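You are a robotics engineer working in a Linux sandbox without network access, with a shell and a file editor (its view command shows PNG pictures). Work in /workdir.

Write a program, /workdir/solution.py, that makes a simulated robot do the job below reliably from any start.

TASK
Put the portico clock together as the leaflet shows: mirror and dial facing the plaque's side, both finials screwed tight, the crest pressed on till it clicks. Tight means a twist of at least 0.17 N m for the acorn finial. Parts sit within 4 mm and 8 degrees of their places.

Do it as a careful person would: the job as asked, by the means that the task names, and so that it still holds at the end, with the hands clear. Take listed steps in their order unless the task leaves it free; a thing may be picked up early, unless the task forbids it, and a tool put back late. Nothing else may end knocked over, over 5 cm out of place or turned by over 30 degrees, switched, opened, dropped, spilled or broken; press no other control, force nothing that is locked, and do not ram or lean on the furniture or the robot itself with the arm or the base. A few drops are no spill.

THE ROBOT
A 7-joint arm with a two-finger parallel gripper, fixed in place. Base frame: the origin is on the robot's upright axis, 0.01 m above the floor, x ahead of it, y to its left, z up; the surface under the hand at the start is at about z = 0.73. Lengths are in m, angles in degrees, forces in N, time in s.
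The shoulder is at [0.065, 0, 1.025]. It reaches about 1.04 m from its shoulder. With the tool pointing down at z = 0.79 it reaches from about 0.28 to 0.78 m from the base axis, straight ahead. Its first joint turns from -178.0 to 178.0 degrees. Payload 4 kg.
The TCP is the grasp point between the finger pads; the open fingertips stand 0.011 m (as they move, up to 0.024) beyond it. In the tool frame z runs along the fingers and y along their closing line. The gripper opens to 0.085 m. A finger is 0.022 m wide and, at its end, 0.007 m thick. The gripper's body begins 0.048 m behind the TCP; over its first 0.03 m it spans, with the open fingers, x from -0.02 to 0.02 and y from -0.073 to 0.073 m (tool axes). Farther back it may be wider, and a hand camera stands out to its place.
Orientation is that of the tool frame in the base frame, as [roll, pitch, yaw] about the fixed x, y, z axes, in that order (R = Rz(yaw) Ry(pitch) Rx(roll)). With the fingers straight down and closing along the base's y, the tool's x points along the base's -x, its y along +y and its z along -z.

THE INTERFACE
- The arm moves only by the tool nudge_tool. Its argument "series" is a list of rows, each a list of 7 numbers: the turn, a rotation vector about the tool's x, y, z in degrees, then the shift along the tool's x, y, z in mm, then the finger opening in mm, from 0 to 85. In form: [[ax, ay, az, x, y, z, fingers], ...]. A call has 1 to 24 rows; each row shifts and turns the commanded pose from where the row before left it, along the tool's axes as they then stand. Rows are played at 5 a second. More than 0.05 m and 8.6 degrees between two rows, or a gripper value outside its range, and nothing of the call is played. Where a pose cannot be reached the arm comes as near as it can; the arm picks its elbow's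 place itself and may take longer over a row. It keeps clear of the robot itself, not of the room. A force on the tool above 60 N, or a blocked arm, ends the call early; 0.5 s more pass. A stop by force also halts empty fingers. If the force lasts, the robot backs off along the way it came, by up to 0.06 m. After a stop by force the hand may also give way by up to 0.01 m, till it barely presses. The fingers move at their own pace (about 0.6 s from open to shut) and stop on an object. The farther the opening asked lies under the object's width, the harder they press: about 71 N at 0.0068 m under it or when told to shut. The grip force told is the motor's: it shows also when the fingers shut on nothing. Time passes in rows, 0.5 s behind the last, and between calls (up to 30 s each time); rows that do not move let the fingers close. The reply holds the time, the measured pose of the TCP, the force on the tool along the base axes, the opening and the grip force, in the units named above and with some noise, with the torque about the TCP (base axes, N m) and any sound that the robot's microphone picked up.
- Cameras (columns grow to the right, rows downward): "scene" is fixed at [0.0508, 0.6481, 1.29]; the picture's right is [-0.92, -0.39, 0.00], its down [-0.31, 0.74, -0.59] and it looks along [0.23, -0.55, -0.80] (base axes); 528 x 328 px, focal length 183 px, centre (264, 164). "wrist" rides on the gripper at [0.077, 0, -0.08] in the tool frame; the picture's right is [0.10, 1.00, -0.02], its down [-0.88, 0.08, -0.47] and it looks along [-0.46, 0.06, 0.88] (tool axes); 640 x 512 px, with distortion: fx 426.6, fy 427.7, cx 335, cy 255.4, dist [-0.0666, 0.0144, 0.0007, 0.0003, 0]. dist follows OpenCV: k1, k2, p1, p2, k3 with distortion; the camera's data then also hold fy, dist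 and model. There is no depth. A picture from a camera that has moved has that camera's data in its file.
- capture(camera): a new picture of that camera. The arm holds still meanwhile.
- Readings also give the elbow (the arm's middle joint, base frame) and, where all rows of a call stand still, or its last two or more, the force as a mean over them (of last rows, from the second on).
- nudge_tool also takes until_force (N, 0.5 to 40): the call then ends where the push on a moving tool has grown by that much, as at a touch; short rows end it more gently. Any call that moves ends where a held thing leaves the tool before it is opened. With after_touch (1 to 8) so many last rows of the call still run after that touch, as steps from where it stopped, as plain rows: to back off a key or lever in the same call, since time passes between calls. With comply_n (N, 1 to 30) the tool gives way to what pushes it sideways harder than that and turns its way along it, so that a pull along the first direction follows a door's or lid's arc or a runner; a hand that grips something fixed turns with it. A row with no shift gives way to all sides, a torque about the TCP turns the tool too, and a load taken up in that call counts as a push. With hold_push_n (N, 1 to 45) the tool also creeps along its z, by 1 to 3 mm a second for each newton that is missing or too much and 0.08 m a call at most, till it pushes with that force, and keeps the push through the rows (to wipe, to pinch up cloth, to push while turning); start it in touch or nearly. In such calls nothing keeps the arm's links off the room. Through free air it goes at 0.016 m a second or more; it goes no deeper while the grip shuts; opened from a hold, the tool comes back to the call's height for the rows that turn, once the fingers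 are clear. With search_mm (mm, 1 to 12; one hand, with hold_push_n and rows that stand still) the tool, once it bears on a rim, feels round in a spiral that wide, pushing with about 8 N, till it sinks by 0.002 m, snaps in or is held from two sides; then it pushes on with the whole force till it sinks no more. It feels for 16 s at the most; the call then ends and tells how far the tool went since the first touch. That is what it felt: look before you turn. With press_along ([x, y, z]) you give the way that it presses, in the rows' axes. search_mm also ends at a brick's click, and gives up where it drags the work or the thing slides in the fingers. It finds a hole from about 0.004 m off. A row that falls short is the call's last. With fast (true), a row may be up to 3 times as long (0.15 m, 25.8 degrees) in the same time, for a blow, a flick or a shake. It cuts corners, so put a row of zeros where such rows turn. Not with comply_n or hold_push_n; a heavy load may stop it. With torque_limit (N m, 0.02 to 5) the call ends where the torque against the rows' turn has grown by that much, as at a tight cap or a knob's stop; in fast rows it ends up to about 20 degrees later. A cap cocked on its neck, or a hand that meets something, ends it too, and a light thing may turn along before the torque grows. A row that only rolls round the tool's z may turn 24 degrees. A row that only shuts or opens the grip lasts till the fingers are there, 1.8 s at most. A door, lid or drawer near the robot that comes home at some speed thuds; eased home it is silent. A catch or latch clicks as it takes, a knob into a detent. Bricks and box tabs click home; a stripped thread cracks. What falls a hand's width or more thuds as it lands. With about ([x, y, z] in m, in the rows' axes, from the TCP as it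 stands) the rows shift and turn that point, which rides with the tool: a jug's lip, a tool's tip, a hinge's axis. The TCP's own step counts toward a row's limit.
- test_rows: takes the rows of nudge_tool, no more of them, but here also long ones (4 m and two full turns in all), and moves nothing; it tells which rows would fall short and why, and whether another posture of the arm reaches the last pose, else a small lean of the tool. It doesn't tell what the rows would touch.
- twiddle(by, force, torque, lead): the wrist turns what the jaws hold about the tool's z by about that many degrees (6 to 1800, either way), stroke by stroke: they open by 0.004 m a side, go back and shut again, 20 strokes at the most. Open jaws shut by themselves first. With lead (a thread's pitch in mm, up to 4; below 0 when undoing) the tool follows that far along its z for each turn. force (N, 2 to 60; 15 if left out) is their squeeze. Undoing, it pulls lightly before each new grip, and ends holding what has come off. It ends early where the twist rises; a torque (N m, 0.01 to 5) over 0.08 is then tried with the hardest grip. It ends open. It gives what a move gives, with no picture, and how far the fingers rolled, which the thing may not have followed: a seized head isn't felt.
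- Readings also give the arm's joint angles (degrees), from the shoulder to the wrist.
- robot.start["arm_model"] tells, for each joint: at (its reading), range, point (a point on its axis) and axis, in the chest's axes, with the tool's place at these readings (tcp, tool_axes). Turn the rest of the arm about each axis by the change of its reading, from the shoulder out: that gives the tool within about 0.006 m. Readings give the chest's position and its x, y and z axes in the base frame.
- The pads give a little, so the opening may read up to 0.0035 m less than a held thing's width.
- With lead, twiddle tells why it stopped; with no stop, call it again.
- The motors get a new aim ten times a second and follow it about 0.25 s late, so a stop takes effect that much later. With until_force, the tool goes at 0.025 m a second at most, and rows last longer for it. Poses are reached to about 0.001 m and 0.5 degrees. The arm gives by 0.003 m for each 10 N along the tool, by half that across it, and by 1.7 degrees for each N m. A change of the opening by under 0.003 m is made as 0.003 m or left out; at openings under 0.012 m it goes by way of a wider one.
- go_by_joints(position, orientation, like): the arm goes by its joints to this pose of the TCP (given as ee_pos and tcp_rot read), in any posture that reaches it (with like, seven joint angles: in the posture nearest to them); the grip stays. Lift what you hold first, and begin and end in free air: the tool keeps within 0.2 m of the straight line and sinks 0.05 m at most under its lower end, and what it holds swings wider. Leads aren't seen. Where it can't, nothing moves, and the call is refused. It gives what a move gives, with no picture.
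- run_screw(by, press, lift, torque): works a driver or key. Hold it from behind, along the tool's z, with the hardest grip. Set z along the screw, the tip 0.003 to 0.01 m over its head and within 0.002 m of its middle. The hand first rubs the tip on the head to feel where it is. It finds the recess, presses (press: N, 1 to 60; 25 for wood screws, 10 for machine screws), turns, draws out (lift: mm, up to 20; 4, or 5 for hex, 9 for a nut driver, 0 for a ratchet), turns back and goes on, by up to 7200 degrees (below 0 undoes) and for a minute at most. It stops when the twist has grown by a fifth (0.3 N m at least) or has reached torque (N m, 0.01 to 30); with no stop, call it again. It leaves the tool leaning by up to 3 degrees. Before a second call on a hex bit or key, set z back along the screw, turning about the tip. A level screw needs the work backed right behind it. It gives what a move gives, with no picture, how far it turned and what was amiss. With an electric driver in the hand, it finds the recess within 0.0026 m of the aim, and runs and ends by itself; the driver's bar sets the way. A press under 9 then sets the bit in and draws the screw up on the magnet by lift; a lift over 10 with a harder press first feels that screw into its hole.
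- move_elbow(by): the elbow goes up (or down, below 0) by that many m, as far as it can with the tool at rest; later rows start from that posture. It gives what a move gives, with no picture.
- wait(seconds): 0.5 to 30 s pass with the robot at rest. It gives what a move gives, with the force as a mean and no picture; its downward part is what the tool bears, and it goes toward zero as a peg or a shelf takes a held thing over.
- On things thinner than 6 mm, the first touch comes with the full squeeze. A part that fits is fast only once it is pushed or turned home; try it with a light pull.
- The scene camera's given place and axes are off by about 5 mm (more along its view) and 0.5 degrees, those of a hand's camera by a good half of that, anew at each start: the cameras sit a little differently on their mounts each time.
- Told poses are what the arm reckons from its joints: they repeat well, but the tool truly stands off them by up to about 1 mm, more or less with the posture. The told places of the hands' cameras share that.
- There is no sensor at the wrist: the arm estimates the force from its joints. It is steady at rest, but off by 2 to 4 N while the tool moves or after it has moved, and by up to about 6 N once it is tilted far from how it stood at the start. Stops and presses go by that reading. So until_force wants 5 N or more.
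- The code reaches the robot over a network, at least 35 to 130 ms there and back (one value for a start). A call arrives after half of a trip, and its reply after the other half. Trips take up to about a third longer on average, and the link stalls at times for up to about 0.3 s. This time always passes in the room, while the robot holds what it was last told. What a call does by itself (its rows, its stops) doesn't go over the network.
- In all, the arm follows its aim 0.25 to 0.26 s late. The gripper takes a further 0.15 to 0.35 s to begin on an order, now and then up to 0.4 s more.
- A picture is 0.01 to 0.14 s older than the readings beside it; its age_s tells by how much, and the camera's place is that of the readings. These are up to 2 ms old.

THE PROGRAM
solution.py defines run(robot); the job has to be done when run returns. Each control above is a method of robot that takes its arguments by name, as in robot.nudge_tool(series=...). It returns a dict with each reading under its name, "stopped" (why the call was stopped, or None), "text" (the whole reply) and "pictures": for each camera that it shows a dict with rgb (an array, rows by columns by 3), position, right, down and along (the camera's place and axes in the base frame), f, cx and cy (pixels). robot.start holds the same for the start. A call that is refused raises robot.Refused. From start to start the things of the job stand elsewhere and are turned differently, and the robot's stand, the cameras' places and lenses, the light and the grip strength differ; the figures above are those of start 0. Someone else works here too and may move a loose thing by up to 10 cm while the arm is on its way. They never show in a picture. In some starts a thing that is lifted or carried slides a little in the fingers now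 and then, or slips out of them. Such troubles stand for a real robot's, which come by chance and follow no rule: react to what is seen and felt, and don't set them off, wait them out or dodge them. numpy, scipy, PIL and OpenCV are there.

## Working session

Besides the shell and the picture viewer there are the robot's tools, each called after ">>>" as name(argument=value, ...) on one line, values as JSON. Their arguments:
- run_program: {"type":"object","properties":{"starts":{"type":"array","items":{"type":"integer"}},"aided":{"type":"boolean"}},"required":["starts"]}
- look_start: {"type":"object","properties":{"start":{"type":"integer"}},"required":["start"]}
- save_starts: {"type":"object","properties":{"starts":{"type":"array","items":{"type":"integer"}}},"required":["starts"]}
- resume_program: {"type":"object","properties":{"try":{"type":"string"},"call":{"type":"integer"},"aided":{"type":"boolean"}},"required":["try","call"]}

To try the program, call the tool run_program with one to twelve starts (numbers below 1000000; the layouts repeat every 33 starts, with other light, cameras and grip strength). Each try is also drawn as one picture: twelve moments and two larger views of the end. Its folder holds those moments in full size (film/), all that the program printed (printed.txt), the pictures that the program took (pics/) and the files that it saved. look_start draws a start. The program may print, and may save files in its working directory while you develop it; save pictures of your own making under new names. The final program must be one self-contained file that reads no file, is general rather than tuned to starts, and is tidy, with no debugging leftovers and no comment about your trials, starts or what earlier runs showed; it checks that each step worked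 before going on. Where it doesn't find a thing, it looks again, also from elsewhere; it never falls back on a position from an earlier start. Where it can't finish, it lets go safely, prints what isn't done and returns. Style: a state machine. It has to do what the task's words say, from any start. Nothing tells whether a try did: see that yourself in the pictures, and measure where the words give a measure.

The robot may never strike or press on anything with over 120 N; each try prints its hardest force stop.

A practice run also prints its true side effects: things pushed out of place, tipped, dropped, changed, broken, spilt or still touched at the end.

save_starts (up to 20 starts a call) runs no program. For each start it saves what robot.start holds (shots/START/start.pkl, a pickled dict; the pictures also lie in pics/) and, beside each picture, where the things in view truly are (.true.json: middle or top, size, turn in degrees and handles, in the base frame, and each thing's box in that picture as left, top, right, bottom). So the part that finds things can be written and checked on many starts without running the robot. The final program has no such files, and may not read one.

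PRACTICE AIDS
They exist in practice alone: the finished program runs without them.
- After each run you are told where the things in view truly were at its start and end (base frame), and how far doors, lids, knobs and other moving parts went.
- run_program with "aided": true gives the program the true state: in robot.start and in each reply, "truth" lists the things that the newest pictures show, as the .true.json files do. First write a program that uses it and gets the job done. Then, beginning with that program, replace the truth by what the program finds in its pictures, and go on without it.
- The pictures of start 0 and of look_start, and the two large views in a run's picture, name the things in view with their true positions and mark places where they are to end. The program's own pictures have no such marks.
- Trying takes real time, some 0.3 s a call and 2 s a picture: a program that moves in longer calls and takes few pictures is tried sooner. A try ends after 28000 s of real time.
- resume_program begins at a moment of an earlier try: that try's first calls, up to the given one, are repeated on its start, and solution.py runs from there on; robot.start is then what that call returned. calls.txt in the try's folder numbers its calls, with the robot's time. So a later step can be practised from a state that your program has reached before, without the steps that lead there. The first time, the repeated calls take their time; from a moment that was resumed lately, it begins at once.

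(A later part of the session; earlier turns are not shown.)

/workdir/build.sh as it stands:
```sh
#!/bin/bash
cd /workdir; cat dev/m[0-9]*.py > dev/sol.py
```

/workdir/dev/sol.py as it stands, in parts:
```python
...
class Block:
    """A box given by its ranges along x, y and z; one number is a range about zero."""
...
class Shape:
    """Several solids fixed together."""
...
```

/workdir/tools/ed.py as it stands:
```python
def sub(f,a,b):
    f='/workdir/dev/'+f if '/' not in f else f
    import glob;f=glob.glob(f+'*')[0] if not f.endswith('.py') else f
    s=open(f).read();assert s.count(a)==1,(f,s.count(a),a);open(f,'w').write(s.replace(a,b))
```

```bash
cd /workdir && cat dev/m70*.py; cat dev/devlog.py dev/devrun.py
```

```text
# ------------------------------------------------------------------------------------------------
# The state machine
# ------------------------------------------------------------------------------------------------
SQUEEZE = 12 * MM
THREAD_LEAD = 1.25
TIGHT, TIGHTENING = 0.2, 0.3  # N m: the least twist to accept, and the twist to ask for
PRESS_FORCES = (25, 45)
MAX_SURVEYS = 5
MAX_ROUNDS, MAX_TROUBLES = 30, 12  # for one step of the leaflet


class State(enum.Enum):
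    SURVEY = enum.auto()
    CHOOSE = enum.auto()
    PICK = enum.auto()
    SLIDE = enum.auto()
    FIND_CLOCK = enum.auto()
    LIFT = enum.auto()
    CARRY = enum.auto()
    SET_DOWN = enum.auto()
    INSERT = enum.auto()
    SCREW = enum.auto()
    PRESS = enum.auto()
    RELEASE = enum.auto()
    CHECK = enum.auto()
    RECOVER = enum.auto()
    LET_GO = enum.auto()
    FINISH = enum.auto()
    DONE = enum.auto()


FASTENINGS = {"finial": State.SCREW, "crest": State.PRESS}


class Assembly:
    """Each state has a method of its name, which returns the next state or raises Trouble."""

    def __init__(self, robot):
        self.todo = [step for group in LEAFLET for step in group]
        self.arm = Arm(robot)
        self.scene = Scene(self.arm, [step.kind for step in self.todo])
        self.errands = Errands(self.scene)
        self.transfer = None  # the one under way
        self.seat = None  # its target, relative to the clock
        self.bottomed = self.fastened = False  # what was felt at that seat
        self.located = []  # the parts seen from close by since the hand last touched anything
        self.surveys = self.rounds = self.troubles = self.retries = 0

    def advance(self, state):
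        try:
            return getattr(self, state.name.lower())()
        except Trouble as trouble:
            print(f"{state.name}: {trouble}")
            log("TROUBLE", state.name, trouble)  #DEV
            self.troubles += 1
            return State.RECOVER if self.troubles <= MAX_TROUBLES else State.FINISH

    @property
    def step(self):
        return self.transfer.step

    def goal(self, height):
        """The tool's pose that has the held part at a height over its target."""
        target = self.scene.clock.pose @ self.seat if self.step else self.transfer.target
        return shifted(target @ inv(self.scene.load.held.pose), height * UP)

    @property
    def height(self):
        return (self.arm.pose - self.goal(0))[2, 3]

    @property
    def aside(self):
        return norm(((self.arm.pose - self.goal(0)) @ self.scene.load.held.pose)[:2, 3])

    def steer(self, height, step, force):
        """Go to a height over the target, unless a touch comes first."""
        return self.arm.follow([self.arm.corrected(self.goal(height))], step=step, until_force=force)

    def sink(self, height, step, force):
        """Go straight down to a height over the target, unless a touch comes first."""
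        return self.height < height or self.arm.follow(
            [shifted(self.arm.aim, (height - self.height) * UP)], step=step, until_force=force)

    def withdraw(self, visit):
        self.arm.set_fingers(visit.opening)
        self.arm.follow([shifted(self.arm.aim, (visit.standoff - visit.pose)[:3, 3])], step=15 * MM)

    def survey(self):
        self.surveys += 1
        self.located = []
        if self.surveys > MAX_SURVEYS:
            return State.FINISH
        self.scene.survey(shift=(self.surveys - 1) * 0.4 % 1)
        log("missing", self.scene.missing, "holders", len(self.scene.things) - len(self.scene.parts))  #DEV
        return State.CHOOSE

    def choose(self):
        """Plan the next transfer; plan it again after a close look at the part that it takes."""
        scene = self.scene
        self.rounds += 1
        if not self.todo or self.rounds > MAX_ROUNDS:
            return State.FINISH
        steps = [step for step in self.todo if step.kind == self.todo[0].kind]
        self.transfer = self.errands.next_transfer(steps)
        tr = self.transfer  #DEV
        log("PLAN", steps[0].kind, tr and (tr.thing.kind, bool(self.step), round(tr.thing.tilt), round(tr.grasp.width / MM), np.round([tr.cost, angle_between(tr.pick.pose[:3, 2], -UP), angle_between(tr.place.pose[:3, 2], -UP), tr.pick.cost, tr.place.cost], 1).tolist()))  #DEV
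        if self.transfer and self.transfer.thing in (scene.clock, *self.located):
            return State.PICK
        wanted = [self.transfer.thing] if self.transfer else [
            part for part in scene.parts if part.kind == steps[0].kind and part not in self.located]
        if not wanted:
            return State.SURVEY
        self.located.append(scene.locate(wanted[0]))
        compare(self.located[-1])  #DEV
        return State.CHOOSE

    def pick(self):
        scene, arm, transfer = self.scene, self.arm, self.transfer
        visit, grasp, others = transfer.pick, transfer.grasp, scene.others(transfer.thing)
        self.located, self.retries, self.bottomed, self.fastened = [], 0, False, False
        self.seat = inv(scene.clock.pose) @ transfer.target
        arm.opening = visit.opening
        scene.travel(visit.standoff, visit.posture)
        thing, support = fit(transfer.thing, [scene.snap()], others, [2 * MM, 2 * MM, 0, 0, 0, 0.05, 0])
        log("standoff", ((thing.middle - transfer.thing.middle) / MM).round(1), round(support, 2))  #DEV
        if support < 0.3 or norm(thing.middle - transfer.thing.middle) > 3 * MM:
            raise Trouble(f"the {thing.kind} isn't where it was seen")
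        goal = thing.pose @ grasp.pose
        if arm.follow([blend(goal, visit.standoff, 0.15)], step=5 * MM, until_force=10):
            arm.follow([arm.corrected(goal)], step=2 * MM, until_force=8)
        if gap(arm.pose, goal)[0] > 3 * MM:
            self.withdraw(visit)
            raise Trouble(f"the fingers met something on their way to the {thing.kind}")
        arm.set_fingers(grasp.width - SQUEEZE)
        load = Load(thing, grasp, scene.snap(), others)
        log("grip", round(grasp.width / MM, 1), round(arm.width / MM, 1), arm.reply["grasp_force"], show(inv(goal) @ arm.pose), round(load.support, 2))  #DEV
        compare(load.held.moved(arm.pose))  #DEV
        if not arm.holding or abs(arm.width - grasp.width + MM) > 3.5 * MM or load.support < 0.3:
            self.withdraw(visit)
            raise Trouble(f"the fingers didn't close on the {thing.kind} as planned")
        if transfer.thing is scene.clock:
            return State.SLIDE
        scene.remove(transfer.thing)
        scene.load = load
        if self.step and self.step.kind in FASTENINGS and self.aside < 3 * MM and self.height > -5 * MM:
            return FASTENINGS[self.step.kind]
        return State.LIFT

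    def slide(self):
        arm, scene, start = self.arm, self.scene, self.arm.pose
        try:
            arm.move([self.transfer.target @ inv(scene.clock.pose) @ arm.aim], step=5 * MM, until_force=25)
        finally:
            moved = arm.pose @ inv(start) @ scene.clock.pose
            scene.clock = scene.clock.at(pose(rot(UP, bearing(moved[:3, 0])), (*moved[:2, 3], scene.table)))
            self.withdraw(self.transfer.place)
        return State.FIND_CLOCK

    def find_clock(self):
        self.scene.find_clock(self.scene.look(self.scene.clock, 3, WIDE_LOOK))
        compare(self.scene.clock)  #DEV
        return State.CARRY if self.scene.load else State.CHOOSE

    def lift(self):
        """Raise the part till it is off any rod and out of any socket."""
        obstacles, part = self.scene.obstacles(), self.scene.load.held.moved(self.arm.pose)
        rise = next((rise for rise in np.arange(0 if self.retries else LIFT, 0.17, 10 * MM)
                     if obstacles.load_room(part.cloud + (rise - 5 * MM) * UP) > 3 * MM), LIFT)
        self.arm.move([shifted(self.arm.aim, rise * UP)], step=5 * MM, until_force=20)
        return State.FIND_CLOCK if self.step and self.retries == 2 else State.CARRY

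    def carry(self):
        """Bring the part over its target, and see there how it sits in the fingers and where the clock is."""
        scene, hover = self.scene, self.goal(self.transfer.depth + HOVER)
        scene.travel(hover, scene.router.continued(hover, self.transfer.place.posture))
        view = scene.snap()
        compare(scene.load.held.moved(self.arm.pose))  #DEV
        if not self.arm.holding:
            raise Trouble("the part is no longer in the fingers")
        if not self.step:
            return State.SET_DOWN
        if scene.load.support < 0.25:
            raise Trouble("the part has moved in the fingers")
        if not scene.track_clock([view]) and self.retries < 2:
            raise Trouble("the clock isn't where it stood")
        compare(scene.clock)  #DEV
        distance, angle = gap(self.goal(0), self.transfer.place.pose)
        if distance > 4 * MM or angle > 3:
            self.transfer = self.errands.adjusted(self.transfer, self.goal(0), inv(scene.load.held.pose))
        return State.INSERT

    def set_down(self):
        if self.steer(5 * MM, 2 * MM, 8):
            self.sink(-6 * MM, MM, 5)
        elif self.height > 10 * MM:
            self.arm.push_down(8, search_mm=4)
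        log("seated at", round(self.height / MM, 1))  #DEV
        return State.RELEASE

    def insert(self):
        """Lower the part onto its rod or into its socket, feeling for the hole where it meets a rim."""
        kind, depth = self.step.kind, self.transfer.depth
        entered = all(self.steer(depth + height * MM, step * MM, force)
                      for height, step, force in ((8, 2, 8), (4, 2, 8), (-6, 1, 6)))
        log("entered" if entered else "BLOCKED at", round((self.height - depth) / MM, 1), "aside", round(self.aside / MM, 1))  #DEV
        if kind == "finial" and not entered and self.height < depth + 3 * MM:
            return State.SCREW
        if self.height > depth - 3 * MM:
            self.arm.push_down(8, search_mm=4)
            log("found at", show(inv(self.goal(depth)) @ self.arm.pose))  #DEV
        if kind == "finial" or self.aside > 6 * MM or self.height > depth + 3 * MM:
            raise Trouble(f"the {kind} didn't find its rod or socket")
        free = self.sink(4 * MM, 5 * MM if depth > 30 * MM else 2 * MM, 10) and self.sink(-6 * MM, MM, 6)
        if self.height > 2.5 * MM and kind not in FASTENINGS:
            log("STUCK at", round(self.height / MM, 1))  #DEV
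            self.arm.push_down(10, search_mm=2)
        log("seated at", round(self.height / MM, 1))  #DEV
        if free or self.height > depth - 3 * MM:
            raise Trouble(f"the {kind} didn't come to its seat")
        return FASTENINGS.get(kind, State.RELEASE)

    def screw(self):
        """Turn the finial down till a second go at the full twist moves it no further."""
        for _ in range(7):
            rolled, twist = self.arm.twiddle(900, TIGHTENING, THREAD_LEAD)
            log("screwed to", round(self.height / MM, 1), rolled, twist)  #DEV
            self.fastened, confirmed = twist >= TIGHT, self.fastened
            if (self.fastened and confirmed) or self.height < -4 * MM:
                break
        return State.RELEASE

    def press(self):
        for force in PRESS_FORCES:
            if not self.arm.clicked:
                self.arm.push_down(force, rows=10)
                log("pressed to", round(self.height / MM, 1), self.arm.clicked)  #DEV
        self.fastened = self.arm.clicked
        self.arm.push_down(3, rows=8)
        log("eased to", round(self.height / MM, 1))  #DEV
        return State.RELEASE

    def release(self):
        scene = self.scene
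        self.bottomed = abs(self.height) < 2.5 * MM and self.aside < 3 * MM
        scene.things.insert(0, scene.load.held.moved(self.goal(0)))
        scene.load = None
        self.withdraw(self.transfer.place)
        return State.CHECK if self.step else State.CHOOSE

    def check(self):
        """Count the step as done only if the part is seen in its seat."""
        scene, kind = self.scene, self.step.kind
        part = scene.things[0]
        if not (self.bottomed and scene.glimpse(part, self.seat)):
            part = scene.inspect(part, self.seat)
            self.located.append(part)
            if part is None or not sits(part, scene.clock.pose @ self.seat):
                raise Trouble(f"the {kind} doesn't sit in its place")
        if kind in FASTENINGS and not self.fastened:
            self.located.append(part)
            raise Trouble(f"the {kind} isn't fast yet")
        compare(part.at(scene.clock.pose @ self.seat))  #DEV
        scene.things.remove(part)
        scene.clock = scene.clock.with_part(kind, self.seat)
        self.todo.remove(self.step)
        self.rounds = self.troubles = 0
        return State.CHOOSE

    def recover(self):
        """Go on after a trouble: try again, then put the part back, and at last let go of it."""
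        scene, arm = self.scene, self.arm
        if not scene.load:
            scene.back_away()
            if scene.clock is None or self.troubles % 5 == 0:
                return State.SURVEY
            return State.FIND_CLOCK if self.transfer and self.transfer.thing.kind == "plinth" else State.CHOOSE
        arm.set_fingers(arm.opening)
        self.retries += 1
        if not arm.holding and self.step and self.aside < 6 * MM:
            return State.RELEASE
        if not arm.holding or self.retries > 6:
            return State.LET_GO
        if self.retries == 4:
            self.transfer = self.transfer.undone()
        return State.LIFT

    def let_go(self):
        """Leave the part where it is or has fallen, and look for it."""
        scene = self.scene
        part = scene.load.held.moved(self.arm.pose)
        self.empty_hand()
        part = part.moved(pose(None, (scene.table - part.bottom) * UP))
        scene.missing.append(part.kind)
        scene.after_fall(part)
        return State.CHOOSE

    def empty_hand(self):
        arm = self.arm
        if arm.holding:
            arm.follow([shifted(arm.aim, (self.scene.table - arm.aim[2, 3]) * UP)], step=4 * MM, until_force=7)
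            arm.set_fingers(arm.width + 10 * MM)
        self.scene.load = None
        self.scene.back_away()

    def finish(self):
        with contextlib.suppress(Trouble):
            self.empty_hand()
        if self.todo:
            print("Not done:", ", ".join(step.kind for step in self.todo))
        else:
            print("The clock is put together.")
        return State.DONE


def run(robot):
    assembly, state = Assembly(robot), State.SURVEY
    while state is not State.DONE:
        state = assembly.advance(state)
"""development wrapper: logs calls and keeps the pictures"""
import pickle,time,numpy as np
import os
T0=time.time();F=None;LIMIT=int(open('/workdir/limit.txt').read())
def log(*a):
    global F
    if F is None: F=open('log.txt','w')
    print(*a,file=F,flush=True)
class Logged:
    def __init__(s,robot): s.r=robot;s.start=robot.start;s.Refused=robot.Refused;s.n=0;s.last=robot.start;s.truth=robot.start.get('truth');s.vf=open('views.pk','wb');s.npic=0
    def __getattr__(s,name):
        def f(**k):
            if s.n>1300 or time.time()-T0>LIMIT or os.path.exists('/workdir/STOP'): log('GUARD');raise RuntimeError('dev guard: too long')
            try: r=getattr(s.r,name)(**k)
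            except s.Refused as e: log('  REFUSED',name,e); raise
            s.n+=1
            if 'truth' in r: s.truth=r['truth']
            if name=='capture':
                pickle.dump((s.n,{a:b for a,b in r['pictures'][k['camera']].items() if a!='rgb'},{a:b for a,b in s.last.items() if a not in('pictures','truth')},r.get('truth')),s.vf);s.vf.flush()
                log(f'  #{s.n} capture v{s.npic}');s.npic+=1
            elif 'ee_pos' in r:
                s.last=r
                skip=('time_s','ee_pos','tcp_rot','contact_force','moment','grip_width','grasp_force','joint angles','elbow','joints allow','chest','mean force')
                extra=' | '.join(l for l in r['text'].split('\n') if not l.startswith(skip))
                o={a:(np.round(b,2).tolist()) for a,b in k.items() if a not in('series','position','orientation','like')}
                log(f"  #{s.n} {name[:5]}{len(k.get('series',[])) or ''} {o or ''} t{r['time_s']}/{time.time()-T0:.0f} p{r['ee_pos']} F{r.get('mean force',r['contact_force'])} M{r['moment'][2]} w{r['grip_width']*1000:.1f}/{r['grasp_force']:.0f} q{np.round(r['joint angles']).astype(int).tolist()} {extra}".replace(', ',','))
            return r
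        return f
def show(E):
    from scipy.spatial.transform import Rotation
    return str(np.r_[E[:3,3]*1e3,Rotation.from_matrix(E[:3,:3]).as_rotvec(degrees=True)].round(1).tolist()).replace(' ','')

ROBOT=[None]
NAMES={'clock plinth':'plinth','round column base':'base','alabaster column':'column','square capital':'capital','clock bridge':'bridge','clock mirror':'mirror','blue urn':'urn','clock drum':'drum','acorn finial':'finial','pine cone crest':'crest'}
def compare(thing):
    """log believed middle minus true centre"""
    import sol
    if thing is None or not ROBOT[0].truth: return
    m=thing.placed(sol.SHAPES[thing.kind].middle-(thing.kind=='plinth')*np.array([0,0,.00285]))
    c=[t for t in ROBOT[0].truth if NAMES.get(t['name'])==thing.kind]
    if c:
        t=min(c,key=lambda t:np.linalg.norm(m-t['centre']))
        log('   truth',thing.kind,((m-t['centre'])*1e3).round(1).tolist(),'tilt',round(sol.angle_between(thing.pose[:3,2],sol.UP),1),t['tilt'],'yaw',round(sol.bearing(thing.pose[:3,0]),1),t['yaw'],{k:v for k,v in t.items() if k not in('name','centre','size','yaw','tilt','box','foot_top_z')} or '')
def final(truth):
    pickle.dump(truth,open('final.pk','wb'))
from sol import *
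import devlog,pickle,os,traceback,time,sol
from devlog import *
def save(m,state,n):
    r,rep=m.arm.robot,m.arm.reply;m.arm.robot=None;m.arm.reply={k:v for k,v in rep.items() if k not in('pictures','truth')}
    pickle.dump((m,state.name),open(f'st_{n:04d}.pk','wb'));m.arm.robot=r
def run(robot):
    cv2.setNumThreads(1)
    try:
        import signal
        def alarm(*a): raise RuntimeError('dev alarm')
        signal.signal(signal.SIGALRM,alarm);signal.alarm(LIMIT+300)
    except Exception as e: log('no alarm',e)
    robot=Logged(robot);ROBOT[0]=robot
    sol.print=lambda *a:log('PRINT',*a) if not str(a[0]).split(':')[0].isupper() else None
    if robot.start['time_s']>0:
        name,n,*rest=open('/workdir/resume.txt').read().split();robot.n=int(n)
        m,state=pickle.load(open(f'/workdir/runs/{name}/st_{int(n):04d}.pk','rb'));m.arm.robot=robot;robot.last=m.arm.reply;state=State[state]
        if rest:
            exec(open(rest[0]).read(),{**globals(),'m':m,'arm':m.arm,'scene':m.scene,'robot':robot});return
    else: m,state=Assembly(robot),State.SURVEY
    try:
        for _ in range(600):
            if state is State.DONE or time.time()-T0>LIMIT: break
            save(m,state,robot.n);log(f'== {state.name} @{robot.n} cpu{time.process_time():.0f}');state=m.advance(state)
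        if robot.truth: robot.r.capture and final(robot.r.capture(camera='scene')['truth'])
    except Exception: log(traceback.format_exc());print(traceback.format_exc()[-300:])
    log('END',len(m.todo),'left; calls',robot.n,'sim',robot.last['time_s'],'real',round(time.time()-T0),'cpu',round(time.process_time()))
    print(len(m.todo),'left')
```

```bash
cd /workdir && cat dev/m30*.py dev/m32*.py dev/m34*.py
```

```text
# ------------------------------------------------------------------------------------------------
# The wrist camera
# ------------------------------------------------------------------------------------------------
def told_pose(picture):
    u, _, vt = np.linalg.svd(np.array([picture["right"], picture["down"], picture["along"]]).T)
    return pose(u @ vt, picture["position"])


def solve(residuals, spread, softness, rounds=4):
    """Robust least squares from zero; `spread` is how far each unknown is expected to stray.

    Returns the unknowns and their covariance."""
    spread = np.asarray(spread, float)
    x, free = np.zeros(len(spread)), np.flatnonzero(spread)
    covariance = np.zeros((len(x), len(x)))
    for _ in range(rounds):
        r = residuals(x)
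        J = np.array([(residuals(x + step) - r) / 1e-6 for step in np.eye(len(x))[free] * 1e-6])
        weighted = J / (1 + (r / softness) ** 2) ** 2
        inverse = np.linalg.inv(weighted @ J.T + np.diag(spread[free] ** -2))
        x[free] -= inverse @ (weighted @ r + x[free] / spread[free] ** 2)
        covariance[np.ix_(free, free)] = inverse
    return x, covariance


class Camera:
    """The lens, and how the camera truly sits on the hand."""

    def __init__(self, picture, tool):
        self.focal = np.array([picture["f"], picture.get("fy", picture["f"])])
        self.centre = np.array([picture["cx"], picture["cy"]]) - 0.5
        self.dist = np.array(picture.get("dist", np.zeros(5)), float)
        self.size = np.array(picture["rgb"].shape[1::-1])
        self.told_mount = inv(tool) @ told_pose(picture)
        self.error = np.eye(4)

    @property
    def mount(self):
        return self.told_mount @ self.error

    def pixels(self, points):
        """Pixels of points given in the camera's axes."""
        x, y = np.moveaxis(points[..., :2] / np.maximum(points[..., 2:], 0.01), -1, 0)
        k1, k2, p1, p2, k3 = self.dist
        r2 = np.minimum(x * x + y * y, 2)
        radial = 1 + r2 * (k1 + r2 * (k2 + r2 * k3))
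        return np.stack([x * radial + 2 * p1 * x * y + p2 * (r2 + 2 * x * x),
                         y * radial + 2 * p2 * x * y + p1 * (r2 + 2 * y * y)], -1) * self.focal + self.centre

    def rays(self, pixels):
        plane = cv2.undistortPoints(((pixels - self.centre) / self.focal)[:, None], np.eye(3), self.dist)
        return unit(np.c_[plane[:, 0], np.ones(len(plane))])

    def shows(self, pixels, margin=3):
        return ((pixels > margin) & (pixels < self.size - 1 - margin)).all(-1)

    def calibrate(self, views):
        """Find the mount's error from features that two pictures share."""
        pairs = []
        for a, b in itertools.combinations(views, 2):
            (rays_a, looks_a), (rays_b, looks_b) = a.features, b.features
            if min(len(rays_a), len(rays_b)) < 2 or gap(a.told, b.told)[0] < 0.03:
                continue
            unlike = 1 - looks_a @ looks_b.T
            best, (first, second) = unlike.argmin(1), np.partition(unlike, 1, axis=1)[:, :2].T
            sure = (unlike.argmin(0)[best] == np.arange(len(best))) & (first < np.minimum(0.15, 0.65 * second))
            pairs += [((a.told, b.told), (rays_a[i], rays_b[best[i]])) for i in np.flatnonzero(sure)[:60]]
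        if len(pairs) < 30:
            return
        told, rays = (np.array(column) for column in zip(*pairs))

        def misses(x):
            T = told @ (self.error @ small_motion(x))
            sight = np.einsum("nkij,nkj->nki", T[..., :3, :3], rays)
            normal = np.cross(sight, np.diff(T[..., :3, 3], axis=1))
            return self.focal[0] * (normal[:, 0] * sight[:, 1]).sum(1) / norm(norm(normal))

        for softness in (8, 3, 1.5, 0.8):
            self.error = self.error @ small_motion(solve(misses, [3 * MM] * 3 + [0.006] * 3, softness)[0])


class View:
    """A picture of the wrist camera, with the state of the hand."""

    def __init__(self, picture, camera, opening):
        self.camera, self.opening = camera, opening
        self.rgb = np.asarray(picture["rgb"], np.uint8)
        self.told = told_pose(picture)
        self.tool = self.told @ inv(camera.told_mount)
        self.fingers = Shape(*hand_shape(opening).solids[:6])
        self.held = []  # the part in the fingers, if it is only in the way of the view

    @property
    def pose(self):
        return self.told @ self.camera.error

    @property
    def eye(self):
        return self.pose[:3, 3]

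    def project(self, points):
        return self.camera.pixels(apply(inv(self.pose), points))

    def finger_mask(self):
        mask = np.zeros(self.rgb.shape[:2], np.uint8)
        hulls = [apply(self.tool, list(itertools.product(*zip(block.low, block.high)))) for block in self.fingers.solids]
        for hull in hulls + [part.placed(part.shape.hull) for part in self.held]:
            cv2.fillConvexPoly(mask, cv2.convexHull(self.project(hull).round().astype(np.int32)), 1)
        return cv2.dilate(mask, np.ones((21, 21), np.uint8)) > 0

    def features(self):
        grey = cv2.cvtColor(self.rgb, cv2.COLOR_RGB2GRAY)
        spots, looks = cv2.SIFT_create(1200, contrastThreshold=0.015).detectAndCompute(
            grey, np.uint8(~self.finger_mask))
        if not spots:
            return np.zeros((0, 3)), np.zeros((0, 128))
        order = np.argsort([-spot.response for spot in spots])
        pixels = np.array([spot.pt for spot in spots])[order] - 0.25
        return self.camera.rays(pixels), unit(looks[order]).astype(np.float32)


def sample(image, pixels):
    """The image's values at pixels given as a two-dimensional array of (column, row)."""
    return cv2.remap(image, pixels.astype(np.float32), None, cv2.INTER_LINEAR,
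                     borderMode=cv2.BORDER_REPLICATE)


# ------------------------------------------------------------------------------------------------
# Colours
# ------------------------------------------------------------------------------------------------
# Mean and spread of log(red / green), log(green / blue) and log(green), against the grey fingers.
PAINTS = {
    "dark": ((0.0, -0.07, 0.1), (0.04, 0.05, 0.35)),
    "pale": ((0.07, 0.02, 1.0), (0.07, 0.06, 0.3)),
    "brass": ((0.29, 0.85, 0.6), (0.12, 0.22, 0.5)),
    "wood": ((0.22, 0.31, 0.7), (0.05, 0.09, 0.3)),
    "blue": ((-0.15, -0.75, 0.1), (0.22, 0.2, 0.3)),
    "brown": ((0.33, 0.16, -0.25), (0.09, 0.1, 0.25)),
    "grass": ((-0.3, 0.65, 0.5), (0.12, 0.2, 0.35)),
}
CHANNELS = (*PAINTS, "table")
# What each paint may pass for in a picture.
LOOKS = {paint: np.float32([also.get(channel, channel == paint) for channel in CHANNELS]) for paint, also in {
    "dark": {"pale": 0.4}, "pale": {"dark": 0.4}, "brass": {"wood": 0.6}, "wood": {"brass": 0.6, "brown": 0.4},
    "ground": {"table": 1, "wood": 1, "brown": 0.7}, "blue": {}, "brown": {"dark": 0.3}, "glass": {channel: 0.5 for channel in CHANNELS if channel != "brown"},
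}.items()}


class Palette:
    """Tells the paints apart in the light of this start."""

    def __init__(self, views):
        core = np.ones((41, 41), np.uint8)
        fingers = [view.rgb[cv2.erode(np.uint8(view.finger_mask), core) > 0] for view in views]
        self.grey = np.median(np.concatenate(fingers), axis=0)
        tones = np.concatenate([self.tones(view.rgb[~view.finger_mask][::37]) for view in views])
        counts, *edges = np.histogram2d(*tones[:, :2].T, bins=75, range=[(-1.5, 1.5)] * 2)
        peak = np.unravel_index(ndimage.gaussian_filter(counts, 1).argmax(), counts.shape)
        common = norm(tones[:, :2] - [edge[i] + 0.02 for edge, i in zip(edges, peak)]) < 0.12
        self.paints = [*PAINTS.values(), (np.median(tones[common], axis=0), (0.06, 0.05, 0.25))]

    def tones(self, rgb):
        tones = np.log((rgb + 8.0) / (self.grey + 8)) @ [[1, 0, 0], [-1, 1, 1], [0, -1, 0]]
        glaring = rgb[..., 0] > 235
        tones[glaring, 0] = np.maximum(tones[glaring, 0], 0.25 * tones[glaring, 1])
        return np.float32(tones.clip([-0.6, -1, -3], [1.4, 1.05, 3]))

    @functools.lru_cache(24)
    def shares(self, view):
        """How likely each paint is (0 to 255), for every second pixel."""
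        tones = self.tones(cv2.pyrDown(view.rgb))
        odds = np.stack([(1 + (((tones - np.float32(mean)) / np.float32(spread)) ** 2).sum(-1) / 7) ** -5
                         / np.prod(spread) for mean, spread in self.paints], -1)
        shares = np.uint8(255 * odds / (odds.sum(-1, keepdims=True) + 0.3))
        shares[view.finger_mask[::2, ::2]] = 0
        return shares

    def at(self, view, points):
        column, row = (view.project(points) / 2).round().astype(int).T
        return self.shares(view)[row, column] / 255

    def likeness(self, thing, views, others):
        """How well the thing's colours fill its outline and end there, and how much table or wood is around."""
        points, normals, paints = thing.shape.skin
        halo = points + 6 * MM * normals
        inside, outside = np.zeros((2, len(points), len(CHANNELS) + 1))
        for view in views:
            eye = thing.local(view.eye)
            facing = thing.shape.facing(eye) * in_sight(thing.placed(points), view, others)
            beside = (paints != "glass") & in_sight(thing.placed(halo), view, others)
            beside[beside] = ~thing.shape.hides(2 * halo[beside] - eye, eye)
            for sums, spots, weight in ((inside, points, facing), (outside, halo, beside * 1.0)):
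                sums[weight > 0, :-1] += weight[weight > 0, None] * self.at(view, thing.placed(spots[weight > 0]))
                sums[:, -1] += weight
        total = 0
        for paint in set(paints):
            within, around = inside[paints == paint].sum(0), outside[paints == paint].sum(0)
            total += np.maximum(within - around * within[-1] / (around[-1] + 1), 0)[:-1] @ LOOKS[paint]
        ground = (outside[:, :-1] @ LOOKS["ground"]).sum() / (outside[:, -1].sum() + 1)
        return total / (inside[:, -1].sum() + 1e-9), ground


# ------------------------------------------------------------------------------------------------
# Fitting shapes to the edges in pictures
# ------------------------------------------------------------------------------------------------
def in_sight(points, view, others):
    """Which of the points the picture shows, past the fingers and the other things."""
    back = inv(view.tool)
    seen = view.camera.shows(view.project(points))
    seen &= ~view.fingers.hides(apply(back, points), apply(back, view.eye))
    for other in [*others, *view.held]:
        seen &= ~other.hides(points, view.eye)
    return seen


class Outline:
    """A thing's edges in one view, and the picture's edges found across them."""

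    def __init__(self, thing, view, others, reach):
        self.view = view
        per_pixel = norm(view.eye - thing.middle) / view.camera.focal[0]
        points, directions = thing.shape.edges(thing.local(view.eye), 4 * per_pixel)
        seen = in_sight(thing.placed(points), view, others)
        self.points, directions = points[seen], directions[seen]
        self.pixels = view.project(thing.placed(self.points))
        along = unit(view.project(thing.placed(self.points + 0.1 * MM * directions)) - self.pixels)
        self.normals = along[:, ::-1] * [1, -1]
        if seen.any():
            self.find_edges(along, reach)

    def find_edges(self, along, reach):
        steps = np.arange(-reach - 2, reach + 3.0)
        lines = self.pixels[:, None] + steps[:, None] * self.normals[:, None]
        image = np.float32(self.view.rgb)
        profile = np.mean([sample(image, lines + t * along[:, None]) for t in (-1.5, -0.5, 0.5, 1.5)], 0)
        change = norm(profile[:, 2:] - profile[:, :-2])
        before, here, after = change[:, :-2], change[:, 1:-1], change[:, 2:]
        self.offsets = steps[2:-2] + 0.5 * (before - after) / np.minimum(before - 2 * here + after, -1e-3)
        contrast = here / (norm(profile[:, 2:-2]) + 60)
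        self.strength = np.clip((contrast - 0.03) / 0.12, 0, 1.5) * ((here >= before) & (here > after))

    def shifts(self, thing):
        return ((self.view.project(thing.placed(self.points)) - self.pixels) * self.normals).sum(1)

    def match(self, thing, tolerance):
        """Pair each point with the picture's likeliest edge; return how well each is borne out."""
        nearness = np.exp(-0.5 * ((self.offsets - self.shifts(thing)[:, None]) / tolerance) ** 2)
        best = np.arange(len(nearness)), (self.strength * nearness).argmax(1)
        self.target, strength = self.offsets[best], np.minimum(self.strength[best], 1)
        self.weight = np.sqrt(strength) * (nearness[best] > 0.02)
        return strength * nearness[best]

    def misses(self, thing):
        return (self.shifts(thing) - self.target) * self.weight


def outlines(thing, views, others, reach):
    found = [Outline(thing, view, others, reach) for view in views]
    return [outline for outline in found if len(outline.points)]


def varied(thing, x, axes=np.eye(3)):
    """The thing shifted by x[:3], turned by x[3:6] about its middle and grown by x[6]."""
    pivot = pose(axes, thing.middle)
    return replace(thing, pose=pivot @ small_motion(x) @ inv(pivot) @ thing.pose, scale=thing.scale * (1 + x[6]))


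def fit(thing, views, others, spread, reach=8, axes=np.eye(3)):
    """Move the thing till its edges lie on the pictures'; also tell which share of them does."""
    found = []
    for span in (reach, reach // 2, 3) if reach > 7 else (reach, 3):
        found = outlines(thing, views, others, span)
        if not found:
            return thing, 0.0
        for tolerance in (span / 2, span / 3, span / 4):
            for outline in found:
                outline.match(thing, tolerance)

            def misses(x, start=thing):
                moved = varied(start, x, axes)
                return np.concatenate([outline.misses(moved) for outline in found])

            thing = varied(thing, solve(misses, spread, 1.5 * tolerance, rounds=2)[0], axes)
    return thing, float(np.concatenate([outline.match(thing, 0.8) for outline in found]).mean())
```

```bash
cd /workdir && cat dev/m36*.py; cat tools/hand.py tools/ed.py tools/st.py tools/dbg_route.py; cat S.sh R.sh
```

```text
# ------------------------------------------------------------------------------------------------
# Finding things
# ------------------------------------------------------------------------------------------------
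# The tilts about its x axis at which a part can come to rest, the likeliest first.
RESTS = {"urn": (0, 80, 99), "base": (0, 180, 90), "column": (0, 90), "capital": (0, 180, 90),
         "bridge": (0, 90, 140), "finial": (102, 0), "drum": (0, 90, -90), "crest": (83, 0), "mirror": (0, 90, -90)}
# Large things are sought first; those in one group are easily taken for each other.
LOOK_ALIKES = (("plinth",), ("bridge",), ("drum",), ("mirror",), HOLDERS, ("column", "crest"), ("urn",),
               ("base", "capital", "finial"))
BOARD = 15 * MM
LEVELS = {"plinth": (-10 * MM, 0, 10 * MM), "bridge": (0, BOARD), "drum": (0, BOARD), "mirror": (0, BOARD)}
DECKS = {"plinth": 31 * MM, "bridge": 13 * MM, "mirror holder": BOARD, "movement holder": BOARD, "bridge rest": 4.4 * MM}


class Grid:
    """A box of cells onto which half-size pictures are laid; rows run along y, columns along x."""

    def __init__(self, low, high, cell):
        self.low, self.cell = np.asarray(low, float), cell
        self.size = np.ceil((high - self.low) / cell).astype(int)

    def layers(self, views, images):
        """For each level of cells, what every picture shows there."""
        camera = views[0].camera
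        lens = np.r_[np.c_[np.diag(camera.focal), camera.centre] / 2, [UP]]
        images = [cv2.undistort(np.uint8(image), lens, camera.dist) for image in images]
        for layer in range(self.size[2]):
            level = pose(np.eye(3) * self.cell, self.low + layer * self.cell * UP)
            yield [cv2.warpPerspective(image, lens @ (inv(view.pose) @ level)[:3, [0, 1, 3]], tuple(self.size[:2]),
                                       flags=cv2.WARP_INVERSE_MAP | cv2.INTER_NEAREST)
                   for view, image in zip(views, images)]

    def area(self, points):
        """The cells of a level that lie among the points."""
        rim = cv2.convexHull(np.int32(np.round((points[:, :2] - self.low[:2]) / self.cell)))
        return cv2.fillConvexPoly(np.zeros(self.size[1::-1], np.uint8), rim, 1) > 0

    def index(self, points):
        """Layer, row and column of the points."""
        return tuple(np.clip(np.round((points - self.low) / self.cell), 0, self.size - 1).astype(int).T[::-1])


class Surroundings(Grid):
    """The table top, and the space that no picture shows to be empty."""

    def __init__(self, palette, views, table):
        super().__init__((-0.5, -0.6, table), np.array([1.3, 1.3, table + 0.31]), 10 * MM)
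        self.palette = palette
        patches, _ = ndimage.label(ndimage.binary_opening(self.showing("table", views), iterations=2))
        self.bare = patches == np.bincount(patches.ravel(), patches.ravel() > 0).argmax()
        self.top = self.centres(self.bare[None])
        self.extent = self.area(self.top) & ~ndimage.binary_dilation(self.showing("grass", views))
        self.tall = np.zeros((0, 3))
        self.see(views)

    def showing(self, channel, views):
        images = [self.palette.shares(view)[..., CHANNELS.index(channel)].copy() for view in views]
        return np.max(next(self.layers(views, images)), axis=0) > 200

    def centres(self, cells):
        return self.low + np.argwhere(cells)[:, ::-1] * self.cell

    def see(self, views):
        self.bare |= self.showing("table", views) & self.extent

    def under(self, things):
        cells = np.any([self.area(thing.placed(thing.shape.hull)) for thing in things] + [0 * self.bare], axis=0)
        return ndimage.binary_dilation(cells, iterations=2)

    def on_table(self, things):
        return [thing for thing in things if thing.kind not in HOLDERS and thing.bottom < self.low[2] + 8 * MM]

    def carve(self, views, things):
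        """Map whatever else stands about: no picture shows the table through it."""
        images = []
        for view in views:
            clear = self.palette.shares(view)[..., -1].copy()
            for thing in things:
                if apply(inv(view.pose), thing.middle)[2] > thing.radius:
                    rim = cv2.convexHull(np.int32(view.project(thing.placed(thing.shape.hull)) / 2))
                    cv2.polylines(cv2.fillConvexPoly(clear, rim, 255), [rim], True, 255, 5)
            images.append(ndimage.grey_opening(clear, 3))
        solid = np.array([np.max(laid, axis=0) < 150 for laid in self.layers(views, images)])
        away = norm(self.centres(solid[:1] | True)[:, :2]).reshape(self.bare.shape)
        solid[0] = ndimage.binary_opening(solid[0] & (self.extent | (away > 0.85)) & (away < 1.15), np.ones((2, 2)))
        solid = np.logical_and.accumulate(solid)
        self.tall = self.centres(solid & ~ndimage.binary_erosion(np.r_[solid[:1], solid])[1:]) + self.cell / 2 * UP

    def clutter(self, things):
        """Points on all that covers the table and is none of the things."""
        unknown = ~self.bare & ~self.under(things)
        flat = ndimage.binary_opening(unknown & ndimage.binary_erosion(self.extent, iterations=2), np.ones((2, 2)))
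        return np.r_[self.tall[unknown[self.index(self.tall)[1:]]], self.centres(flat[None]) + BOARD * UP]

    def floor(self, things):
        """For each cell, how far the table top reaches around it, bare or under things that can move."""
        floor = ndimage.binary_closing(self.bare | (self.under(self.on_table(things)) & self.extent))
        return ndimage.distance_transform_edt(floor) * self.cell


class Volume(Grid):
    """For each cell, how well the pictures agree that it has each paint."""

    def __init__(self, palette, views, low, high):
        super().__init__(low, high, 4 * MM)
        mixing = np.array(list(LOOKS.values())).T
        images = [np.dstack([palette.shares(view) @ mixing, 255 * ~view.finger_mask[::2, ::2]]) for view in views]
        self.cells = np.zeros((len(LOOKS), *self.size[::-1]), np.uint8)
        for layer, laid in enumerate(self.layers(views, images)):
            sums = np.sum(laid, axis=0, dtype=np.float32)
            self.cells[:, layer] = np.moveaxis(sums[..., :-1] * (255 / (sums[..., -1:] + 60)), -1, 0)
        self.vacant = np.ones(self.size[::-1], bool)

    def claim(self, thing):
        for offset in itertools.product((-self.cell, 0, self.cell), repeat=3):
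            self.vacant[self.index(thing.cloud + offset - self.cell * UP)] = False

    @staticmethod
    def probes(thing):
        """Points within and around a thing, their paints and their weights; the first one is central."""
        points, normals, paints = thing.shape.skin
        random = np.random.default_rng(0)
        odds = (normals @ thing.pose[2, :3] + 0.5).clip(0) * (paints != "glass")
        areas = {paint: odds[paints == paint].sum() + 1 for paint in LOOKS}
        main = max(areas, key=areas.get)
        odds /= np.sqrt([areas[paint] for paint in paints])
        chosen = random.choice(len(points), 150, p=odds / odds.sum())
        chosen = chosen[np.argsort(norm(points[chosen] - points[chosen].mean(0)) + (paints[chosen] != main))]
        outer = thing.placed(points + 6 * MM * normals)[paints == main]
        outer = random.choice(outer[~thing.hides(outer - UP, thing.middle + 99 * UP)], 120)
        return (np.r_[thing.placed(points - MM * normals)[chosen], outer],
                [list(LOOKS).index(paint) for paint in [*paints[chosen], *[main] * 60, *["ground"] * 60]],
                np.repeat([1 / 150, -0.5 / 60, 0.3 / 60], [150, 60, 60]) / 255)

    def places(self, thing, level, region, count):
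        """The likeliest places of a thing that rests, tilted as it is, at a level within a region."""
        points, paints, weights = self.probes(thing)
        height = level + points[0, 2] - thing.bottom
        layer = self.index(height * UP)[0]
        painted = ndimage.uniform_filter(self.cells[paints[0], layer] * self.vacant[layer], int(thing.radius / 0.008))
        rows, columns = np.nonzero((painted > 60) & self.area(region))
        strides, found = np.cumprod([1, *self.size]), []
        turnless = thing.kind in ROUND and abs(thing.pose[2, 2]) > 0.99
        for turn in [0] if turnless else range(0, 360, 5 if thing.radius > 0.05 else 15):
            offsets = np.c_[np.round((points - points[0]) @ rot(UP, turn).T / self.cell), paints].astype(int) @ strides
            seeds = np.c_[columns, rows, 0 * rows + layer]
            for every, most in ((6, 60 * count), (1, 10 * count)):
                scores = self.cells.take((seeds @ strides[:3])[:, None] + offsets[::every], mode="clip") @ weights[::every]
                best = np.argsort(-scores)[:most]
                seeds, scores = seeds[best], scores[best]
            found += [(score, turn, (*spot[:2], height)) for score, spot in zip(scores, self.low + seeds * self.cell)]
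        places = {}
        for score, turn, spot in sorted(found, reverse=True):
            if score > 0.25 and len(places) < count and all(math.dist(spot, other) > 18 * MM for other in places):
                places[spot] = thing.at(pose(rot(UP, turn), spot) @ shifted(thing.pose, -points[0]))
        return list(places.values())


def overlap(a, b, share=0.12):
    """Whether two things reach well into each other, further than the mirror does into its slot."""
    apart = norm(a.middle - b.middle)
    if a.kind == b.kind and apart < 12 * MM:
        return True
    share += 0.15 * ({a.kind, b.kind} == {"mirror", "mirror holder"})
    return apart < a.radius + b.radius and max(
        np.mean(a.distance(b.core) < 0), np.mean(b.distance(a.core) < 0)) > share


def touch(a, b):
    return norm(a.middle - b.middle) < a.radius + b.radius and b.distance(a.cloud).min() < 3 * MM


def best_views(thing, views, others, count):
    """The views that show the most of a thing."""
    points = thing.placed(thing.shape.hull)
    worth = {view: in_sight(points, view, others).mean() ** 2 / norm(view.eye - thing.middle) for view in views}
    return sorted((view for view in views if worth[view] > 0.1), key=worth.get, reverse=True)[:count]


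class Finder:
    """Finds things in a set of views."""

    def __init__(self, palette, views, hints=()):
        self.palette, self.views, self.hints = palette, views, hints

    def likeness(self, thing, others):
        likeness, ground = self.palette.likeness(thing, best_views(thing, self.views, others, 3), others)
        return likeness - max(0, 1 - ground / 0.25)

    def refine(self, guess, others, reach=8):
        """Fit a thing as it rests, or leaning on another where that fits clearly better; add its merit."""
        views = best_views(guess, self.views, others, 4)
        growth, rise = 0.02 * (guess.kind not in RESTS), 5 * MM * (guess.kind == "plinth")
        thing, support = fit(guess, views, others, [5 * MM, 5 * MM, rise, 0, 0, 0.2, growth], reach)
        if guess.kind == "bridge" or (guess.kind in RESTS and any(touch(thing, other) for other in others)):
            leaning, better = fit(thing, views, others, [5 * MM] * 3 + [0.2] * 3 + [0], reach)
            if better > support + 0.05 and (guess.kind == "bridge" or angle_between(leaning.pose[2, :3], thing.pose[2, :3]) > 6):
                thing, support = leaning, better - 0.05
        return thing, (support + self.likeness(thing, others)) / 2

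    def candidates(self, kind, scale, volume, supports, known, count):
        """Fitted things of one kind, with their merits."""
        guesses = {hint: 0 for hint in self.hints if hint.kind == kind}
        for (rank, tilt), (level, region) in itertools.product(enumerate(RESTS.get(kind, (0,))), supports):
            for place in volume.places(Thing(kind, pose(rot(EX, tilt)), scale), level, region, count + 2):
                for turn in (0,) if kind in (*ROUND, "capital", "bridge") and tilt % 180 == 0 else (0, math.pi):
                    guesses[varied(place, [0, 0, 0, 0, 0, turn, 0])] = 0.07 * (rank > 0)
        ranks = {guess: self.likeness(guess, known) - rarity for guess, rarity in guesses.items()
                 if not any(overlap(guess, thing, 0.3) for thing in known)}
        ranks = {guess: rank for guess, rank in ranks.items() if rank > 0.1}
        for _ in range(min(len(ranks), count + 4)):
            guess = max(ranks, key=ranks.get)
            ranks = {other: rank - 0.15 * (norm(other.middle - guess.middle) < 18 * MM)
                     for other, rank in ranks.items() if other is not guess}
            thing, merit = self.refine(guess, known, 16 if guess.radius > 0.05 else 8)
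            yield thing, merit - guesses[guess]

    def find(self, kinds, scale, volume, table, region, known):
        """Things of these kinds (a kind may be named twice) on the table or on the known things."""
        kinds, things = list(kinds), list(known)
        for thing in things:
            volume.claim(thing)
        for group in LOOK_ALIKES:
            supports = [(table + level, region) for level in LEVELS.get(group[0], (0,))]
            if group[0] in RESTS:
                supports += [(deck.pose[2, 3] + DECKS[deck.kind] * deck.scale, deck.middle + (deck.cloud - deck.middle) * 1.2)
                             for thing in things for deck in (thing, *thing.mounted) if deck.kind in DECKS]
            count = sum(kind in group for kind in kinds) + 1
            options = [option for kind in group if kind in kinds
                       for option in self.candidates(kind, scale, volume, supports, things, count)]
            for thing, merit in sorted(options, key=lambda option: -option[1]):
                TRACE.append((thing, merit, 0, 0))  #DEV
                if merit > 0.4 and thing.kind in kinds and not any(overlap(thing, other) for other in things):
                    kinds.remove(thing.kind)
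                    things.append(thing)
                    volume.claim(thing)
        return things[len(known):]


TRACE = []  #DEV
from off import *
out=pickle.load(open('/workdir/runs/019_start0/hand.pk','rb'));ims=[]
for T,w,p in out:
    C=told_pose(p);k=2.4;im=cv2.resize(p['rgb'][...,::-1],None,fx=k,fy=k,interpolation=cv2.INTER_CUBIC);im=np.uint8(255*(im/255)**.7)
    eye=apply(inv(T),C[:3,3]);H=hand_shape(w)
    for s in H.solids:
        P=apply(inv(C)@T,s.edges(eye,2*MM)[:,:3]);px=(P[:,:2]/P[:,2:]*p['f']+[p['cx'],p['cy']])*k
        for q in px: cv2.circle(im,(int(q[0]),int(q[1])),0,(0,0,255),1)
    ims.append(im[130:680,430:850])
mont(ims,'/workdir/view/a.png',4,.9)
def sub(f,a,b):
    f='/workdir/dev/'+f if '/' not in f else f
    import glob;f=glob.glob(f+'*')[0] if not f.endswith('.py') else f
    s=open(f).read();assert s.count(a)==1,(f,s.count(a),a);open(f,'w').write(s.replace(a,b))
from off import *
import time
def state(run,n=None):
    fs=sorted(glob.glob(f'/workdir/runs/{run}/st_*.pk'))
    m,s=pickle.load(open(fs[-1] if n is None else f'/workdir/runs/{run}/st_{int(n):04d}.pk','rb'));return m
from st import *
m=state(sys.argv[1],sys.argv[2]);sc=m.scene;R=sc.router;ob=sc.obstacles()
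if sc.load: goal=m.goal(m.transfer.depth+HOVER);q=R.continued(goal,m.transfer.place.posture)
else: goal,q=m.transfer.pick.standoff,m.transfer.pick.posture;m.arm.opening=m.transfer.pick.opening
load=sc.burden;here,j=m.arm.aim,m.arm.joints
print(here[:3,3],j,goal[:3,3],q)
def parts(st):
    T,q=st;o=[*ob.hand_room(T,m.arm.opening),*ob.hand_height(T,m.arm.opening),ob.arm_room(T,*R.kinematics.forward(q)[1:])]
    if load is not None: p=apply(T,load);o+=[ob.load_room(p),p[:,2].min()-ob.table]
    return (np.array(o)*1e3).round(0)
print(parts((here,j)),parts((goal,q)))
for h in max(here[2,3],goal[2,3])+np.array([-1,0,.04,.08,.13,.18,.24,.31,.38]):
    up,down=R.rise(here,j,h,(0,21)),R.rise(goal,q,h)
    if not(up and down): print(round(h,2),bool(up),bool(down));continue
    ac=R.arc(up[-1],down[-1]);S=up+ac+down[::-1]
    ends=[(s[0],R.room(s,ob,load)) for s in(S[0],S[-1])]
    d=[R.room(s,ob,load)-min(25*MM,*(min(.7*r,r-MM)+.1*gap(T,s[0])[0] for T,r in ends)) for s in S];i=int(np.argmin(d))
    print(round(h,2),len(up),len(ac),len(down),'worst',i,round(d[i]*1e3,1),parts(S[i]),S[i][0][:3,3])
#!/bin/bash
# short story of a run
for r in "$@"; do echo "--- $r"; grep -E '^(==|PLAN|TROUBLE|BLOCKED|STUCK|GONE|END|PRINT|GUARD|missing|inspect|found at|Traceback|[A-Za-z]*Error)|REFUSED|heard' /workdir/runs/$r/log.txt | awk '/^==/{at=$3;next} /^PLAN/{k=$2 $3 $4; if(k!=last){printf "%s", " " $2 ((index($3,$2)&&$4=="True,")?"":"<" $3 $5 ">")}; last=k; next} /heard/{printf " [%s%s]", $1, substr($0,index($0,"heard")+6,30);next} {last="";print "\n  " at, substr($0,1,150)}' | tr -d "'(" | grep -v '^$'; done
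#!/bin/bash
# log of a run between two calls
./L.sh $1 | awk -v a=$2 -v b=$3 '/^== /{n=substr($3,2)+0} n>=a&&n<=b' | cut -c1-${4:-210}
```

```bash
cd /workdir && echo 5400 > limit.txt && cd tools && python3 - <<'E'
from ed import sub
sub('m20','''    return Shape(*fingers, Block("hand", 20, 73, (-95, -48)), Block("hand", 38, 43, (-140, -66)),
                 Block("hand", (30, 108), 30, (-135, -64)))''','''    body = [(20, 73, (-95, -48)), (38, 43, (-172, -66)), ((-61, -35), 19, (-120, -75))]
    cameras = [((30, 106), 22, (-135, -68)), ((30, 91), 49, (-172, -132))]
    return Shape(*fingers, *[Block("hand", *ranges) for ranges in body + cameras])''')
sub('m50','''(abs(points - [0.035, 0, -0.055]) < np.array([0.073, 0.075, 0.085]) + self.FAR)''','''(abs(points - [0.023, 0, -0.074]) < np.array([0.084, 0.075, 0.099]) + self.FAR)''')
E
cd .. && ./build.sh && cd tools && python3 hand.py
```

```text
(no output)
```

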